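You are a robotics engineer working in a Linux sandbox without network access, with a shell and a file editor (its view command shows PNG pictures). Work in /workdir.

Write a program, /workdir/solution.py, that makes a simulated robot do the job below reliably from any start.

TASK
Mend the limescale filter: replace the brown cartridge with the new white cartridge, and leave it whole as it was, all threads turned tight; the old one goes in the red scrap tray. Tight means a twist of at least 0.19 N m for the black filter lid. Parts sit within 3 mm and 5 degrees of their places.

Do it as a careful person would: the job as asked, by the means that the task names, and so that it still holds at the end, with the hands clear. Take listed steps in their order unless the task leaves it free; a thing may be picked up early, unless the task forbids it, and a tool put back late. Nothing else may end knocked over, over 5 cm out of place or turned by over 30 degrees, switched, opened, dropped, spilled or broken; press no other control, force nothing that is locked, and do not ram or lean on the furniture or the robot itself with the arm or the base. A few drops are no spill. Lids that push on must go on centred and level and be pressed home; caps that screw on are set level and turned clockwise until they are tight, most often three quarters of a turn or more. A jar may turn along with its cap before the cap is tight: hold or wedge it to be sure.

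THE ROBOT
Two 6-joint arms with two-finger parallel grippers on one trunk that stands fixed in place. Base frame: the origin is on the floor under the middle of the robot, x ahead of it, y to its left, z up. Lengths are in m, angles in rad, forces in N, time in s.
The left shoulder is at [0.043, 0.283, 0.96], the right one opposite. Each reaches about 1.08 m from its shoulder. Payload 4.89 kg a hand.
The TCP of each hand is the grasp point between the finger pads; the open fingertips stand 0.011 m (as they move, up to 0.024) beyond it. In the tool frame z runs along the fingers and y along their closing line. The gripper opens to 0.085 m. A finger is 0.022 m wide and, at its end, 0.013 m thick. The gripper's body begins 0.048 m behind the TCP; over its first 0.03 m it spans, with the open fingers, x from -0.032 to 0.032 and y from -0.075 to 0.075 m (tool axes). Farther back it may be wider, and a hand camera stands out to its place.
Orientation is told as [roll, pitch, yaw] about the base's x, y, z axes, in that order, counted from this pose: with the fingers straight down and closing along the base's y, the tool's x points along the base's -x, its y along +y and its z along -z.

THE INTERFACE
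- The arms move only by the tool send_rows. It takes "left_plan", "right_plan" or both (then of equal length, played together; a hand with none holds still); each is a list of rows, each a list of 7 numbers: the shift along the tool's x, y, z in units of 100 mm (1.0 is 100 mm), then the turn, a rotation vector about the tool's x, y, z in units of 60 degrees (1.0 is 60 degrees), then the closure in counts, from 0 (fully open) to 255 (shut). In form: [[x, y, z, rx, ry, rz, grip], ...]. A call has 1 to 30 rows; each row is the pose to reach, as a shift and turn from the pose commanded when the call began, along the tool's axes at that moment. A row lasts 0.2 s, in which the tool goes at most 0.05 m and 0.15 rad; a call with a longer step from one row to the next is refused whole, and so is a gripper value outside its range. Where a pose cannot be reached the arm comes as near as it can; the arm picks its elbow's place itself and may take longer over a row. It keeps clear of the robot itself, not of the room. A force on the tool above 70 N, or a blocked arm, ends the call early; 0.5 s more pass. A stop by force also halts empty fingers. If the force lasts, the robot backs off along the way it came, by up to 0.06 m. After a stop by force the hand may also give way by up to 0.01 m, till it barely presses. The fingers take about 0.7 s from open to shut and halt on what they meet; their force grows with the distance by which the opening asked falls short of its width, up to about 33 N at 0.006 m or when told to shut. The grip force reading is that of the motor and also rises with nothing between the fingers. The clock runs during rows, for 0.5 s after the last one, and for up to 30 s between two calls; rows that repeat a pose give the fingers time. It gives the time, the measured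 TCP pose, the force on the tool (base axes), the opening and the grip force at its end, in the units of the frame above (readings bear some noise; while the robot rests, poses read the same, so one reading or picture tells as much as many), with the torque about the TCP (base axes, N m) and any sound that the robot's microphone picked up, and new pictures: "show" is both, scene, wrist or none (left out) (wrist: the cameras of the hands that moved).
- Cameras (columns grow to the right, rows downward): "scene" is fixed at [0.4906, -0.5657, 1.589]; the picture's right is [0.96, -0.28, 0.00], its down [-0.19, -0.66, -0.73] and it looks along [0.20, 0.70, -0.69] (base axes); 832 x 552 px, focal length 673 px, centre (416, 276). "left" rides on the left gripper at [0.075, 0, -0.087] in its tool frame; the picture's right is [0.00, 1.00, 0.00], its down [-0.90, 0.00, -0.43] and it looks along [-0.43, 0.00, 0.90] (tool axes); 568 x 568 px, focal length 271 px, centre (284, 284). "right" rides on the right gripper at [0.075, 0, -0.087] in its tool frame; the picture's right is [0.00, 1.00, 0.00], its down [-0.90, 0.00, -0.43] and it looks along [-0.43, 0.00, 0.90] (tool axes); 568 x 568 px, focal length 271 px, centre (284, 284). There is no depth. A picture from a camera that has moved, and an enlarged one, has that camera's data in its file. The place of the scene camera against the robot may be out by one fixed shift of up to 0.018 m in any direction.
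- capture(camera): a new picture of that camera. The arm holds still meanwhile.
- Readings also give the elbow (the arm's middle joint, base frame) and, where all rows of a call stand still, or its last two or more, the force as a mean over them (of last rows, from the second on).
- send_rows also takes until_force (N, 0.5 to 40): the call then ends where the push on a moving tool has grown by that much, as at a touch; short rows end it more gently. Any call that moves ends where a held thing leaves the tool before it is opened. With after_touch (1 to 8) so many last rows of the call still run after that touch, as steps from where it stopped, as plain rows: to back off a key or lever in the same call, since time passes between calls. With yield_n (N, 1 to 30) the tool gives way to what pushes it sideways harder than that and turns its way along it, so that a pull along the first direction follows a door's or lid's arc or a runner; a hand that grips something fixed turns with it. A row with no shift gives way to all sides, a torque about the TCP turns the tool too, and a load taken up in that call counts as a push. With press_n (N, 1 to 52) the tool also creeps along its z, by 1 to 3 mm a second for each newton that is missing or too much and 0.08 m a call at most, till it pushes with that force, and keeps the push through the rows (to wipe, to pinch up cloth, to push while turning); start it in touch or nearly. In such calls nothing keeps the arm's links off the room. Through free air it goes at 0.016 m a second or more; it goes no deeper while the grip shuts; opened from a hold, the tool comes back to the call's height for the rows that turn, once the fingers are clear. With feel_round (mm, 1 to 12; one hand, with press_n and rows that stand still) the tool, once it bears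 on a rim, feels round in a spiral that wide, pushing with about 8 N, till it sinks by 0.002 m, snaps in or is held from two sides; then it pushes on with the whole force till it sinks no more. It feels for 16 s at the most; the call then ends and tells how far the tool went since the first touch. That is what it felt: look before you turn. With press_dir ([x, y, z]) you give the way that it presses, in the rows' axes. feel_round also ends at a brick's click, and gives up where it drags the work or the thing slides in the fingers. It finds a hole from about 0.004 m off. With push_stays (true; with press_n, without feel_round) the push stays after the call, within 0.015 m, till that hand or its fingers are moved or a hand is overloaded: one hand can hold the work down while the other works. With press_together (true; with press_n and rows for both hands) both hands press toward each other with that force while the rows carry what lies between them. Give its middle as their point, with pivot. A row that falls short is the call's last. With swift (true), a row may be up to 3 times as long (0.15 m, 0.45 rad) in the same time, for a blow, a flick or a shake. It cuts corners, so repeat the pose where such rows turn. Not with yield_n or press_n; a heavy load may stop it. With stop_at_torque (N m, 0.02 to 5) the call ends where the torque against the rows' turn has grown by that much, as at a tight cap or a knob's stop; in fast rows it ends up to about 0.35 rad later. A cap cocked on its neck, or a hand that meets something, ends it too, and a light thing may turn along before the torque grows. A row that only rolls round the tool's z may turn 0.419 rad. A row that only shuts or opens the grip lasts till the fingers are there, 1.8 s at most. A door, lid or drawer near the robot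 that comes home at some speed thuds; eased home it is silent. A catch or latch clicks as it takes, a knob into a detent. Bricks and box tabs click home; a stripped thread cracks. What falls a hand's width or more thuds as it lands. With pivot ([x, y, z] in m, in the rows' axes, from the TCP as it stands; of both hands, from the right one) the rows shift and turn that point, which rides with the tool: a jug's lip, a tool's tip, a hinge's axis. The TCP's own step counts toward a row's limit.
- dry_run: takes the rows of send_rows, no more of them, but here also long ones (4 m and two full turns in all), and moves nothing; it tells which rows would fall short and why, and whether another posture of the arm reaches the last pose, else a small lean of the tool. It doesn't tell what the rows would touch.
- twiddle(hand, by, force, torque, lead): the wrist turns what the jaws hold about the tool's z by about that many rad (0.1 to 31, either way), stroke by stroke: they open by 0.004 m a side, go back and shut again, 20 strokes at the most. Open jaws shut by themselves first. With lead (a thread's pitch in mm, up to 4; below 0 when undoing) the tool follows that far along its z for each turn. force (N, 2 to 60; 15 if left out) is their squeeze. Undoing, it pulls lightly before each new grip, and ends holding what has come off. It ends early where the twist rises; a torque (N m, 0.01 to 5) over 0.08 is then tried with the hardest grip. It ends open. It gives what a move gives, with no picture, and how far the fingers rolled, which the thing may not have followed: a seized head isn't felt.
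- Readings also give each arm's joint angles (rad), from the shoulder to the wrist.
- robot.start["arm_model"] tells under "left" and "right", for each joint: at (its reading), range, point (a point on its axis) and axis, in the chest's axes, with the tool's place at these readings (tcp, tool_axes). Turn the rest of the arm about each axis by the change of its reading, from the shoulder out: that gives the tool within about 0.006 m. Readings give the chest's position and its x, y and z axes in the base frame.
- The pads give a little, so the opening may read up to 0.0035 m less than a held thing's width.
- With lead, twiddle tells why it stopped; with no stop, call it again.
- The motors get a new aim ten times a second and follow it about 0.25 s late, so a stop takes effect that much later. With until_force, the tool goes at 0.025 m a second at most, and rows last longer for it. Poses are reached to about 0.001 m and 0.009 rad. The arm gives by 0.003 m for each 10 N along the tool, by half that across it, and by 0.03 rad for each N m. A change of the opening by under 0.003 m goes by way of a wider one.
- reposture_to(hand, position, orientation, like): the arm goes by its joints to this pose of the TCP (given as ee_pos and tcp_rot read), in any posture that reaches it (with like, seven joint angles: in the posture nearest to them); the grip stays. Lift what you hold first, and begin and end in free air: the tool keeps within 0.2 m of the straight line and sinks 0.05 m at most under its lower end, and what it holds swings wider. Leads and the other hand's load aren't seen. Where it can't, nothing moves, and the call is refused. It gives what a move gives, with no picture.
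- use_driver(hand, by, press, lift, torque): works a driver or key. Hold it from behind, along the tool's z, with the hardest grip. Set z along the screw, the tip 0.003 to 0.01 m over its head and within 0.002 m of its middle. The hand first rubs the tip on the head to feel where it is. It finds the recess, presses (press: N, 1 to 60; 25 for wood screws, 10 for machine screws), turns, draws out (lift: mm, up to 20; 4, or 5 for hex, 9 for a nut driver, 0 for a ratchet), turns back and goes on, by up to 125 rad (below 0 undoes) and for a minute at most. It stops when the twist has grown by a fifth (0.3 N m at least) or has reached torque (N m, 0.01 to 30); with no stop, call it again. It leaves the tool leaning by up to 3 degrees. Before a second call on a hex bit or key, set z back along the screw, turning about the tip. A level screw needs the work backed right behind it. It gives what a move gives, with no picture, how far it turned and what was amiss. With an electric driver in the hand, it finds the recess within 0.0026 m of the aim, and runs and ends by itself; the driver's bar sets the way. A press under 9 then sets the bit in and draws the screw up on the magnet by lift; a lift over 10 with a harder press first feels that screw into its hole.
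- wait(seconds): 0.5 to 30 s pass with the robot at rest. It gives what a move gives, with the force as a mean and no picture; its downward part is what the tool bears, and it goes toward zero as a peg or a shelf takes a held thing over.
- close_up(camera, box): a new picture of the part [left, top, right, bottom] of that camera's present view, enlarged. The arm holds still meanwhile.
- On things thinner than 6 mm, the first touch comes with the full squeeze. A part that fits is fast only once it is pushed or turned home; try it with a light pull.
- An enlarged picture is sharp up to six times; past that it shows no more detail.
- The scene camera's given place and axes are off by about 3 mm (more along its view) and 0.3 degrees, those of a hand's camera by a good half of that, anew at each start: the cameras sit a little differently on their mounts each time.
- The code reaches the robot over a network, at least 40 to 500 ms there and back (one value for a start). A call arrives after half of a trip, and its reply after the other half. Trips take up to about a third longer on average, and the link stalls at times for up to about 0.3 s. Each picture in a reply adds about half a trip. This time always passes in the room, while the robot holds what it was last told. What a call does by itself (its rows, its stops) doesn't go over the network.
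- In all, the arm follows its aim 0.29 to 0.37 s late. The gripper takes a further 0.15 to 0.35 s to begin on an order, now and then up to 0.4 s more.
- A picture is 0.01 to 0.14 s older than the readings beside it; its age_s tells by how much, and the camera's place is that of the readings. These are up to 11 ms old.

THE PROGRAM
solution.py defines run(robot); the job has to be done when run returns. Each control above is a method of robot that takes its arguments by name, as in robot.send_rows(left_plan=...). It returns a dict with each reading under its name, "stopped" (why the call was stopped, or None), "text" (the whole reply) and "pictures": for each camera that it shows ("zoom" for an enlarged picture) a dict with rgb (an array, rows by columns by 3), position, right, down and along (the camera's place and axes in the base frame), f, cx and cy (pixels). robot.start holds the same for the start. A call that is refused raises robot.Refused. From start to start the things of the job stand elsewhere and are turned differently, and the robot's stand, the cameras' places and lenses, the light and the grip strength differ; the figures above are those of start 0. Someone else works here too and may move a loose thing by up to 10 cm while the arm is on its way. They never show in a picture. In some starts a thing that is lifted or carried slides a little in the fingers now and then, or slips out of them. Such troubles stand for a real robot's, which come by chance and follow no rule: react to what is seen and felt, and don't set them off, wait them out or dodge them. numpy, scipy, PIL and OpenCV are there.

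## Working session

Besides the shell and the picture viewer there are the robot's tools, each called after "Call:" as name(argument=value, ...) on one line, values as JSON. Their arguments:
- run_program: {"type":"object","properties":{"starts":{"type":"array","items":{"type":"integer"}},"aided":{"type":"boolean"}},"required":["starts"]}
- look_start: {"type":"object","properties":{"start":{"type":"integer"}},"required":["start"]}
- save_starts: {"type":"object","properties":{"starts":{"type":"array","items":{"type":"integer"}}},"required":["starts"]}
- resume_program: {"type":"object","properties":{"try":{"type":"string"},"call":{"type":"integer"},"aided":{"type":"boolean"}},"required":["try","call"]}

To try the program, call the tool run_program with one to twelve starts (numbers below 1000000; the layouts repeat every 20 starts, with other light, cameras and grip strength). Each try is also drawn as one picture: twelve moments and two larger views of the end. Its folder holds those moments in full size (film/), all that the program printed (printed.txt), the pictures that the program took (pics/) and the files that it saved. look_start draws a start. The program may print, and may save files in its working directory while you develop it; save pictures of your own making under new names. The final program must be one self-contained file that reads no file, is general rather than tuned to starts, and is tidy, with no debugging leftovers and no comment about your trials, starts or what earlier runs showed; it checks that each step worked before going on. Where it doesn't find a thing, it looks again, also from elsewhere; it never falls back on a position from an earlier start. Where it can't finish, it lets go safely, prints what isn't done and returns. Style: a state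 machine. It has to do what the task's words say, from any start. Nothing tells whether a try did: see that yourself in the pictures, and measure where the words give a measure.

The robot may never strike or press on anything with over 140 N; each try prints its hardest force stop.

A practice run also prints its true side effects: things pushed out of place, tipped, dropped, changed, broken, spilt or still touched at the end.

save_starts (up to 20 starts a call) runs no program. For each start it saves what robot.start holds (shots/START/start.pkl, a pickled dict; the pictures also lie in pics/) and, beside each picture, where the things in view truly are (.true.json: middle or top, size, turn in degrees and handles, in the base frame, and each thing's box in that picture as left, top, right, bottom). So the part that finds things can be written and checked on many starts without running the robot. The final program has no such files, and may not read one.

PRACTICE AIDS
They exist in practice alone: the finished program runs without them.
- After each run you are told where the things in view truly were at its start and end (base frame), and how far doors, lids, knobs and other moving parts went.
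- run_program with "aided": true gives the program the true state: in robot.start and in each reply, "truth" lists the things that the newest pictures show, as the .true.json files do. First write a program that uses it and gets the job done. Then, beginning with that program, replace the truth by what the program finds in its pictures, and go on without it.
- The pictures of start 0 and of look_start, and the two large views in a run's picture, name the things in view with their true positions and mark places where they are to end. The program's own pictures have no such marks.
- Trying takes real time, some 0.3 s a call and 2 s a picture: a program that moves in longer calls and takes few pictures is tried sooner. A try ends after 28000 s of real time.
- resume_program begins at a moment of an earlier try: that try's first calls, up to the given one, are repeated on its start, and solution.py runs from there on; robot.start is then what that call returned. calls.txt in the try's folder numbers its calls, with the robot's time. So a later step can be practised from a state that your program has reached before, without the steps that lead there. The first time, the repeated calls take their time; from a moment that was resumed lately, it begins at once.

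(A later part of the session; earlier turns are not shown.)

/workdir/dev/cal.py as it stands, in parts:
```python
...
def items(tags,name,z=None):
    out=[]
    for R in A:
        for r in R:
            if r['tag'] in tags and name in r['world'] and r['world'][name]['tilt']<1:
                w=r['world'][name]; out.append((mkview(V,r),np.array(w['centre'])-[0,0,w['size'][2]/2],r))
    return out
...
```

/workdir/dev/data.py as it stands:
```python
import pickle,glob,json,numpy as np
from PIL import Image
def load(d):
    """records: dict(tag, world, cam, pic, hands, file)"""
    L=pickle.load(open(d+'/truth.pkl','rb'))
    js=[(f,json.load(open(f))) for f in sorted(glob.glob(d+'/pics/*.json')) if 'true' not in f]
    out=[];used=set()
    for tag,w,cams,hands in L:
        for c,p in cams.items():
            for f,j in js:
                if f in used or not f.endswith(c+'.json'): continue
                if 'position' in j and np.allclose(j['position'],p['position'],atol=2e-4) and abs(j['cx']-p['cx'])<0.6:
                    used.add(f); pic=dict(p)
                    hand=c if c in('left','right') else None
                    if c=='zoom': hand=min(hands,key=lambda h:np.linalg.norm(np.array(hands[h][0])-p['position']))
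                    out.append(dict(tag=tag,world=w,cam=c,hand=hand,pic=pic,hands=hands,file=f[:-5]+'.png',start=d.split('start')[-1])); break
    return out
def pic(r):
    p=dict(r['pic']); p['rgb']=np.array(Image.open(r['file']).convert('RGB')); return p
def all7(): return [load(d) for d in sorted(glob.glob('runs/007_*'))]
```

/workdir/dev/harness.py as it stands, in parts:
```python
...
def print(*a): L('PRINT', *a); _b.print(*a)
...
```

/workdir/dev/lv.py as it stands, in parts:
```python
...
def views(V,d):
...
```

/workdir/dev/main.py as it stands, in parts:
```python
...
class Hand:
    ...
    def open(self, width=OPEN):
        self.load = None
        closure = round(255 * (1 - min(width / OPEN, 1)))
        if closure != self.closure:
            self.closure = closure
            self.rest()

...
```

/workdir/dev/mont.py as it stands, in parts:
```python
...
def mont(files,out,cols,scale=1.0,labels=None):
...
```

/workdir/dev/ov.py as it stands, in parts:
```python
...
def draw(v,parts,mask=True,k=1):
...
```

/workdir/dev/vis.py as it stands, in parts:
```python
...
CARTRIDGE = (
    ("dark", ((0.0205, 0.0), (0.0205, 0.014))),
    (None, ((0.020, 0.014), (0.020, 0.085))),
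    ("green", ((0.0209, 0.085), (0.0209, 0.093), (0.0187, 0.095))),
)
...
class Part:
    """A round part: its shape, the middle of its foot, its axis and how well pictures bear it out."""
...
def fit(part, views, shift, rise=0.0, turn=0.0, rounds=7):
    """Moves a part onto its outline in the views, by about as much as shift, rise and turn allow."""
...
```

```bash
cd /workdir; for f in runs/002_start0 runs/003_start0 runs/005_start4; do echo $f; grep -B5 -A2 "left the tool" $f/printed.txt | cut -c1-220 | head -12; done; python3 - <<'E'
import json
t=json.load(open('/workdir/shots/0/pics/000_scene.true.json'))
for x in (t if isinstance(t,list) else t.get('things',t)):
    print({k:v for k,v in x.items() if k in('name','size','centre','yaw')})
E
cat dev/mont.py; cat dev/lv.py; cat dev/ov.py
```

```text
runs/002_start0
right_elbow: [0.0509, -0.4127, 1.384]
left joints allow a turn about the tool's z of: [5.585, -0.349]
chest position: [0.0001, -0.0, 0.96]
chest axes: [[1.0, 0.0, -0.0001], [0.0, 1.0, -0.0001], [0.0001, 0.0001, 1.0]]
stopped in row 1 (left hand): the force on the tool changed by as much as was asked; the commanded pose now lies on the row's line, as far along as the tool got [{'name': 'limescale filter housing', 'centre': [0.781, 0.0
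go [0.65 0.3  1.1 ] | t 79.9 [0.6812, 0.2342, 1.0711] [-0.014, 0.002, 2.285] F [0.5, 0.1, 0.6] M [-0.01, 0.04, 0.0] w 0.0 24.1 q [0.087, 0.344, 0.0, 1.349, 1.703, 1.58, 2.37] stop stopped in row 8 (left hand): the held t
go [0.782 0.    1.05 ] | t 83.2 [0.7823, -0.0002, 1.0542] [0.0, -0.002, 0.0] F [-0.7, -0.5, 0.4] M [0.01, -0.01, 0.0] w 0.0851 0.0 q [0.365, 0.932, 0.0, 0.428, 1.36, 1.571, 0.365] stop None
[{'name': 'limescale filter housing', 'centre': [0.744, 0.072, 0.887], 'size': [0.17, 0.15, 0.095], 'yaw': -74.0, 'tilt': 0, 'foot_top_z': [0.84, 0.935]}, {'name': 'white cartridge', 'centre': [0.634, -0.209, 0.887], 'si
runs/003_start0
go [0.7813 0.     1.0507] | t 146.0 [0.7812, -0.0, 0.9507] [-0.003, 0.0, 0.005] F [-1.5, -2.7, 0.2] M [-0.24, 0.06, 0.2] w 0.0516 33.0 q [0.367, 0.902, 0.0, 0.747, 1.648, 1.573, 0.361] stop stopped in row 1 (right hand):
    {'name': 'limescale filter housing', 'centre': [0.782, 0.0, 0.887], 'size': [0.17, 0.15, 0.095], 'yaw': -74.0, 'tilt': 0, 'foot_top_z': [0.84, 0.935]}
    {'name': 'white cartridge', 'centre': [0.634, -0.209, 0.887], 'size': [0.041, 0.041, 0.095], 'yaw': -177.0, 'tilt': 0, 'foot_top_z': [0.84, 0.935]}
    {'name': 'black filter lid', 'centre': [0.6, 0.349, 1.029], 'size': [0.066, 0.066, 0.05], 'yaw': 58.0, 'tilt': 1, 'foot_top_z': [1.003, 1.055]}
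    {'name': 'brown cartridge', 'centre': [0.782, 0.0, 0.912], 'size': [0.041, 0.041, 0.095], 'yaw': -74.0, 'tilt': 0, 'foot_top_z': [0.865, 0.96]}
go [ 0.7313 -0.07    1.0507] | t 147.6 [0.7543, -0.0361, 1.0303] [-0.005, -0.018, 0.0] F [-5.1, -3.1, 35.9] M [-0.6, 0.3, 0.15] w 0.0191 32.1 q [0.34, 0.747, 0.0, 0.827, 1.588, 1.583, 0.339] stop stopped in row 4 (right 
runs/005_start4
     T [('housing', [0.873, -0.103, 0.887], -70.0, 0), ('white', [0.802, -0.464, 0.997], -133.0, 0), ('lid', [0.873, -0.103, 0.942], -70.0, 0), ('lid', [1.19, -0.57, 0.946], -90.0, 0)]
r go [0.72, -0.42, 1.045] | t 15.8 rt 20 [0.7199, -0.42, 1.044] [0.002, 0.0, -0.237] F [-0.2, 0.3, -1.6] M [-0.02, -0.01, 0.01] w 0.0403 24.8 q4,7 [1.358, 0.033] stop None
     T [('housing', [0.873, -0.103, 0.887], -70.0, 0), ('white', [0.721, -0.42, 0.994], -133.0, 0), ('lid', [0.873, -0.103, 0.942], -70.0, 0)]
r go [0.72, -0.15, 1.045] | t 18.6 rt 26 [0.7214, -0.1504, 1.0441] [0.002, 0.0, -0.237] F [0.1, 0.3, -0.1] M [0.02, 0.0, 0.02] w 0.0403 24.5 q4,7 [1.157, 0.435] stop None
     T [('housing', [0.873, -0.103, 0.887], -70.0, 0), ('white', [0.722, -0.151, 0.994], -133.0, 0), ('lid', [0.873, -0.103, 0.942], -70.0, 0)]
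r go [0.72, -0.42, 1.045] | t 21.6 rt 31 [0.7201, -0.4204, 1.0466] [0.0, 0.003, -0.237] F [0.9, -0.1, -0.3] M [0.01, 0.05, -0.02] w 0.0 20.1 q4,7 [1.349, 0.031] stop stopped in row 9 (right hand): the held thing left the
     > heard: thud
     T [('housing', [0.873, -0.103, 0.887], -70.0, 0), ('white', [0.781, -0.424, 0.865], -130.0, 90), ('lid', [0.873, -0.103, 0.942], -70.0, 0)]
{'name': 'limescale filter housing', 'centre': [0.782, 0.0, 0.887], 'size': [0.17, 0.15, 0.095], 'yaw': -74.0}
{'name': 'white cartridge', 'centre': [0.634, -0.209, 0.887], 'size': [0.041, 0.041, 0.095], 'yaw': -177.0}
{'name': 'black filter lid', 'centre': [0.782, 0.0, 0.942], 'size': [0.066, 0.066, 0.05], 'yaw': -74.0}
{'name': 'filter scrap', 'size': [0.164, 0.164], 'yaw': -100.0}
{'name': 'red scrap tray', 'centre': [0.781, 0.301, 0.857], 'size': [0.17, 0.17, 0.035], 'yaw': -100.0}
import sys
from PIL import Image, ImageDraw
def mont(files,out,cols,scale=1.0,labels=None):
    ims=[Image.open(f).convert('RGB') if isinstance(f,str) else Image.fromarray(f) for f in files]
    w=int(max(i.width for i in ims)*scale);h=int(max(i.height for i in ims)*scale)
    rows=(len(ims)+cols-1)//cols
    M=Image.new('RGB',(w*cols,h*rows))
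    for k,i in enumerate(ims):
        i=i.resize((int(i.width*scale),int(i.height*scale)),Image.LANCZOS)
        ImageDraw.Draw(i).text((3,3),str(labels[k]) if labels else str(files[k])[-30:] if isinstance(files[k],str) else str(k),fill=(255,255,0))
        M.paste(i,((k%cols)*w,(k//cols)*h))
    M.save(out)
if __name__=='__main__':
    mont(sys.argv[4:],sys.argv[1],int(sys.argv[2]),float(sys.argv[3]))
"""views of a harness run, rebuilt from log.txt and pics"""
import re,glob,json,ast,numpy as np
from PIL import Image
def views(V,d):
    fs=[f for f in sorted(glob.glob(d+'/pics/*.png')) if not f.split('/')[-1].startswith('000')]
    L=open(d+'/log.txt').read().split('\n'); W={}; out=[]; mount={'l':np.zeros(3),'r':np.zeros(3)}; st=''; h='r'
    for i,l in enumerate(L):
        if l.startswith('=='): st=l.split()[1]
        if l.startswith('       T'):
            for n,c,y,t in ast.literal_eval(l[9:]): W[n]=(np.array(c),y,t)
        if l.startswith('  calibrate['): mount[h]=np.array(re.search(r'None \[(.*?)\]',l).group(1).split(),float)/1e3
        m=re.match(r'    #(\d+) (\w) t\d+ n\d+ g(\d+) (\[.*?\]) (\[.*?\]) .* w ([\d.e-]+) ',l)
        if m: h=m.group(2)
        if m and ' PIC' in l:
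            if L[i+1].startswith('       T'):
                for n,c,y,t in ast.literal_eval(L[i+1][9:]): W[n]=(np.array(c),y,t)
            f=fs[len(out)]; p=json.load(open(f[:-4]+'.json')); p['rgb']=np.array(Image.open(f).convert('RGB'))
            tcp=np.array(json.loads(m.group(4))); ax=V.tool_axes(json.loads(m.group(5)))
            v=V.View(p,tcp,ax,float(m.group(6)),np.array([0.075,0,-0.087])+mount[h])
            nxt=[x for x in L[i+1:i+4] if not x.startswith('       T')][0]
            out.append(dict(view=v,file=f,state=st,call=int(m.group(1)),hand=h,grip=int(m.group(3)),tcp=tcp,axes=ax,W=dict(W),next=nxt,w=float(m.group(6))))
    return out
import numpy as np,cv2
from data import *
def mkview(V,r,bias=np.zeros(3)):
    p,rp,w=r['hands'][r['hand']]
    return V.View(pic(r),np.array(p),V.tool_axes(rp),w,bias+np.array([0.075,0,-0.087]))
def draw(v,parts,mask=True,k=1):
    im=np.clip(v.rgb,0,255).astype(np.uint8).copy()
    if mask: im[...,0]=np.where(v.clear<1,np.minimum(im[...,0].astype(int)+60,255),im[...,0])
    im=cv2.resize(im,None,fx=k,fy=k,interpolation=cv2.INTER_CUBIC)
    for P in parts:
        for e in P.outline(v):
            c,pts,n=e[:3]
            for a,b in zip(v.project(pts),v.project(pts+n*0.002)):
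                a=(a+.5)*k-.5;b=(b+.5)*k-.5
                cv2.line(im,tuple((a*16).astype(int)),tuple((b*16).astype(int)),(255,255,0),1,cv2.LINE_AA,4)
    return im
```

```bash
cd /workdir/dev; sed -i 's/r.None \\\[(.\*?)\\\]./r"\\[([-0-9. e]+)\\]"/' lv.py; grep -n calibrate lv.py; grep "calibrate\[" ../runs/011_start43/log.txt; cat > t8.py <<'E'
import sys,numpy as np,importlib.util,re
sp=importlib.util.spec_from_file_location('V','/workdir/dev/vis.py'); V=importlib.util.module_from_spec(sp); sys.modules['V']=V; sp.loader.exec_module(V)
from lv import views
from ov import draw
from mont import mont
def parse(l,shape):
    m=re.search(r'foot \[(.*?)\] tilt (\S+) hd (\S+)',l); f=np.array(m.group(1).split(),float); t,h=float(m.group(2)),float(m.group(3))
    return V.Part(shape,f,np.array([np.sin(t)*np.cos(h),np.sin(t)*np.sin(h),np.cos(t)]))
if __name__=='__main__':
    ims=[];labs=[]
    for s in (40,43,44,48,51):
        vs=views(V,f'/workdir/runs/011_start{s}')
        k=0
        for r in vs:
            if 'fit in pick cart' in r['next']:
                p=parse(r['next'],V.CARTRIDGE)
                if p.tilt>1:
                    c=V.fit(V.Part(V.CARTRIDGE[1:],p.foot,p.axis),[r['view']],0.003,0.001)
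                    print(s,round(c.support,2),np.round((c.foot-p.foot)*1e3,1),r['next'][14:130])
                    if k==0: ims.append(draw(r['view'],[p])); labs.append(s)
                    k+=1
    vs=views(V,'/workdir/runs/011_start52')
    r=[r for r in vs if r['state']=='INSPECT'][1]; ims.append(draw(r['view'],[])); labs.append('52')
    mont(ims,'/workdir/view/a.png',3,0.9,labs)
E
python3 t8.py
```

```text
11:        if l.startswith('  calibrate['): mount[h]=np.array(re.search(r"\[([-0-9. e]+)\]",l).group(1).split(),float)/1e3
  calibrate[] -> State.CALIBRATE [-0.3535  0.1062 -1.1333] (1.7s)
  calibrate[] -> State.INSPECT [ 2.7306 -0.8683 -3.1288] (1.3s)
40 0.38 [1.3 0.6 0.1] cart foot [ 0.6636 -0.128   0.8608] tilt 1.54 hd 1.93 sup 0.39 ERR [-0.9  2.5  1.3] moved [-0.7  2.4  0.6]
40 0.55 [-0.8 -0.2 -1.7] cart foot [ 0.6638 -0.1301  0.8619] tilt 1.61 hd 1.91 sup 0.46 ERR [ 0.1  0.7 -1.1] moved [ 0.9  1.4 -2.2]
43 0.63 [-0.2  0.8 -0.8] cart foot [ 0.8045 -0.1828  0.8604] tilt 1.60 hd -0.87 sup 0.42 ERR [ 0.2 -0.  -1.8] moved [ 0.6  0.2 -1.6]
43 0.3 [ 2.4 -3.4 -0.4] cart foot [ 0.8059 -0.1843  0.862 ] tilt 1.54 hd -0.88 sup 0.19 ERR [ 1.  -2.   2.6] moved [ 1.6 -2.   0.8]
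43 0.29 [ 3.2 -3.2 -1.7] cart foot [ 0.8063 -0.1845  0.8611] tilt 1.51 hd -0.89 sup 0.22 ERR [ 1.2 -2.3  2.9] moved [ 1.4 -2.1  1.2]
43 0.3 [ 4.6 -1.9 -2. ] cart foot [ 0.8062 -0.1847  0.8612] tilt 1.51 hd -0.89 sup 0.22 ERR [ 1.2 -2.5  3.2] moved [ 1.2 -2.3  1.1]
43 0.3 [ 3.  -3.3 -1.7] cart foot [ 0.8062 -0.1842  0.8608] tilt 1.51 hd -0.89 sup 0.22 ERR [ 1.1 -1.9  2.6] moved [ 1.7 -1.9  1. ]
43 0.3 [ 3.1 -3.2 -1.2] cart foot [ 0.8063 -0.1843  0.8613] tilt 1.52 hd -0.89 sup 0.24 ERR [ 1.3 -2.1  2.9] moved [ 2.  -1.9  0.7]
43 0.29 [ 5.  -1.9 -1.7] cart foot [ 0.8062 -0.1846  0.861 ] tilt 1.51 hd -0.89 sup 0.22 ERR [ 1.1 -2.4  2.9] moved [ 1.2 -2.3  0.8]
44 0.65 [-0.2 -1.3 -1.2] cart foot [ 0.8254 -0.3616  0.8698] tilt 1.71 hd 1.36 sup 0.42 ERR [ 0.4 -0.6 -3.6] moved [ 0.6  0.2 -3.1]
44 0.53 [ 0.3 -1.1 -4.5] cart foot [ 0.8263 -0.3601  0.8742] tilt 1.70 hd 1.37 sup 0.26 ERR [0.7 1.1 1.1] moved [ 1.4  1.3 -0.5]
44 0.63 [-0.7 -2.9 -3.2] cart foot [ 0.8256 -0.3584  0.8741] tilt 1.72 hd 1.35 sup 0.32 ERR [0.7 2.5 0. ] moved [ 1.7  2.3 -2.2]
44 0.61 [-0.7 -1.4 -4.4] cart foot [ 0.8256 -0.3596  0.8757] tilt 1.72 hd 1.35 sup 0.27 ERR [0.8 1.3 1.6] moved [ 1.7  1.2 -0.9]
44 0.65 [-0.4 -1.8 -2.5] cart foot [ 0.8251 -0.36    0.8731] tilt 1.72 hd 1.35 sup 0.40 ERR [ 0.4  0.8 -1.1] moved [ 1.3  0.4 -3.4]
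44 0.68 [-0.4 -2.  -2.1] cart foot [ 0.8253 -0.3597  0.8737] tilt 1.73 hd 1.35 sup 0.38 ERR [ 0.5  1.1 -0.7] moved [ 1.6  0.8 -3. ]
44 0.64 [-0.5 -2.2 -2.8] cart foot [ 0.8255 -0.3596  0.8733] tilt 1.72 hd 1.35 sup 0.37 ERR [ 0.7  1.2 -0.9] moved [ 1.8  1.2 -3.2]
48 0.71 [ 2.5  0.8 -2.4] cart foot [ 0.7589 -0.0892  0.8608] tilt 1.56 hd -2.70 sup 0.28 ERR [-2.1 -0.3  0.1] moved [-0.8 -0.1 -0.6]
48 0.71 [-0.1 -0.3  0. ] cart foot [ 0.7611 -0.0883  0.8654] tilt 1.64 hd -2.70 sup 0.43 ERR [0.3 0.4 1.1] moved [1.5 0.5 2.1]
48 0.71 [-1.2 -0.7  0.5] cart foot [ 0.762  -0.0877  0.8647] tilt 1.64 hd -2.70 sup 0.43 ERR [1.3 0.9 0.2] moved [2.6 0.8 1.9]
48 0.7 [-1.  -0.2  1.3] cart foot [ 0.7596 -0.0882  0.8662] tilt 1.65 hd -2.69 sup 0.45 ERR [-1.1  0.3  1.4] moved [0.  0.2 3.1]
48 0.71 [-0.8 -0.2  1. ] cart foot [ 0.7596 -0.0893  0.8666] tilt 1.65 hd -2.70 sup 0.44 ERR [-1.2 -0.4  1.7] moved [-0.2  0.1  2.6]
48 0.72 [-0.8 -0.2  0.7] cart foot [ 0.7593 -0.0891  0.8667] tilt 1.65 hd -2.70 sup 0.44 ERR [-1.5 -0.2  1.7] moved [-0.6  0.7  2.5]
48 0.7 [-0.4 -0.6  0.7] cart foot [ 0.7609 -0.0876  0.8654] tilt 1.65 hd -2.70 sup 0.44 ERR [0.1 1.  0.9] moved [1.4 1.  3. ]
51 0.4 [-1.2 -0.3  0.1] cart foot [0.7846 0.0718 0.859 ] tilt 1.54 hd 0.19 sup 0.70 ERR [ 0.2 -0.3 -0.7] moved [-0.2 -0.2 -1.8]
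51 0.28 [ 1.5 -0.1 -0.6] cart foot [ 0.7732 -0.1461  0.8704] tilt 1.55 hd -1.60 sup 0.26 ERR [ 4.  -3.6 -2.4] moved [ 3.3 -4.2 -0.6]
51 0.29 [ 3.5 -0.5 -0.1] cart foot [ 0.7708 -0.1449  0.8771] tilt 1.62 hd -1.59 sup 0.20 ERR [ 1.9 -2.3  0.6] moved [ 2.6 -2.2  0. ]
51 0.44 [-1.6  0.1 -0.2] cart foot [ 0.7684 -0.1445  0.8804] tilt 1.66 hd -1.58 sup 0.29 ERR [-0.  -1.8  2.3] moved [ 1.1 -1.9  0. ]
51 0.64 [-0.8  0.3 -1.5] cart foot [ 0.766  -0.1453  0.8887] tilt 1.88 hd -1.51 sup 0.39 ERR [ 1.  -0.4  0.1] moved [2.1 0.2 0.3]
51 0.56 [ 2.1 -0.  -0.4] cart foot [ 0.765  -0.1457  0.892 ] tilt 1.86 hd -1.52 sup 0.49 ERR [-0.5 -1.1  4.3] moved [ 1.6 -0.5  2.3]
```

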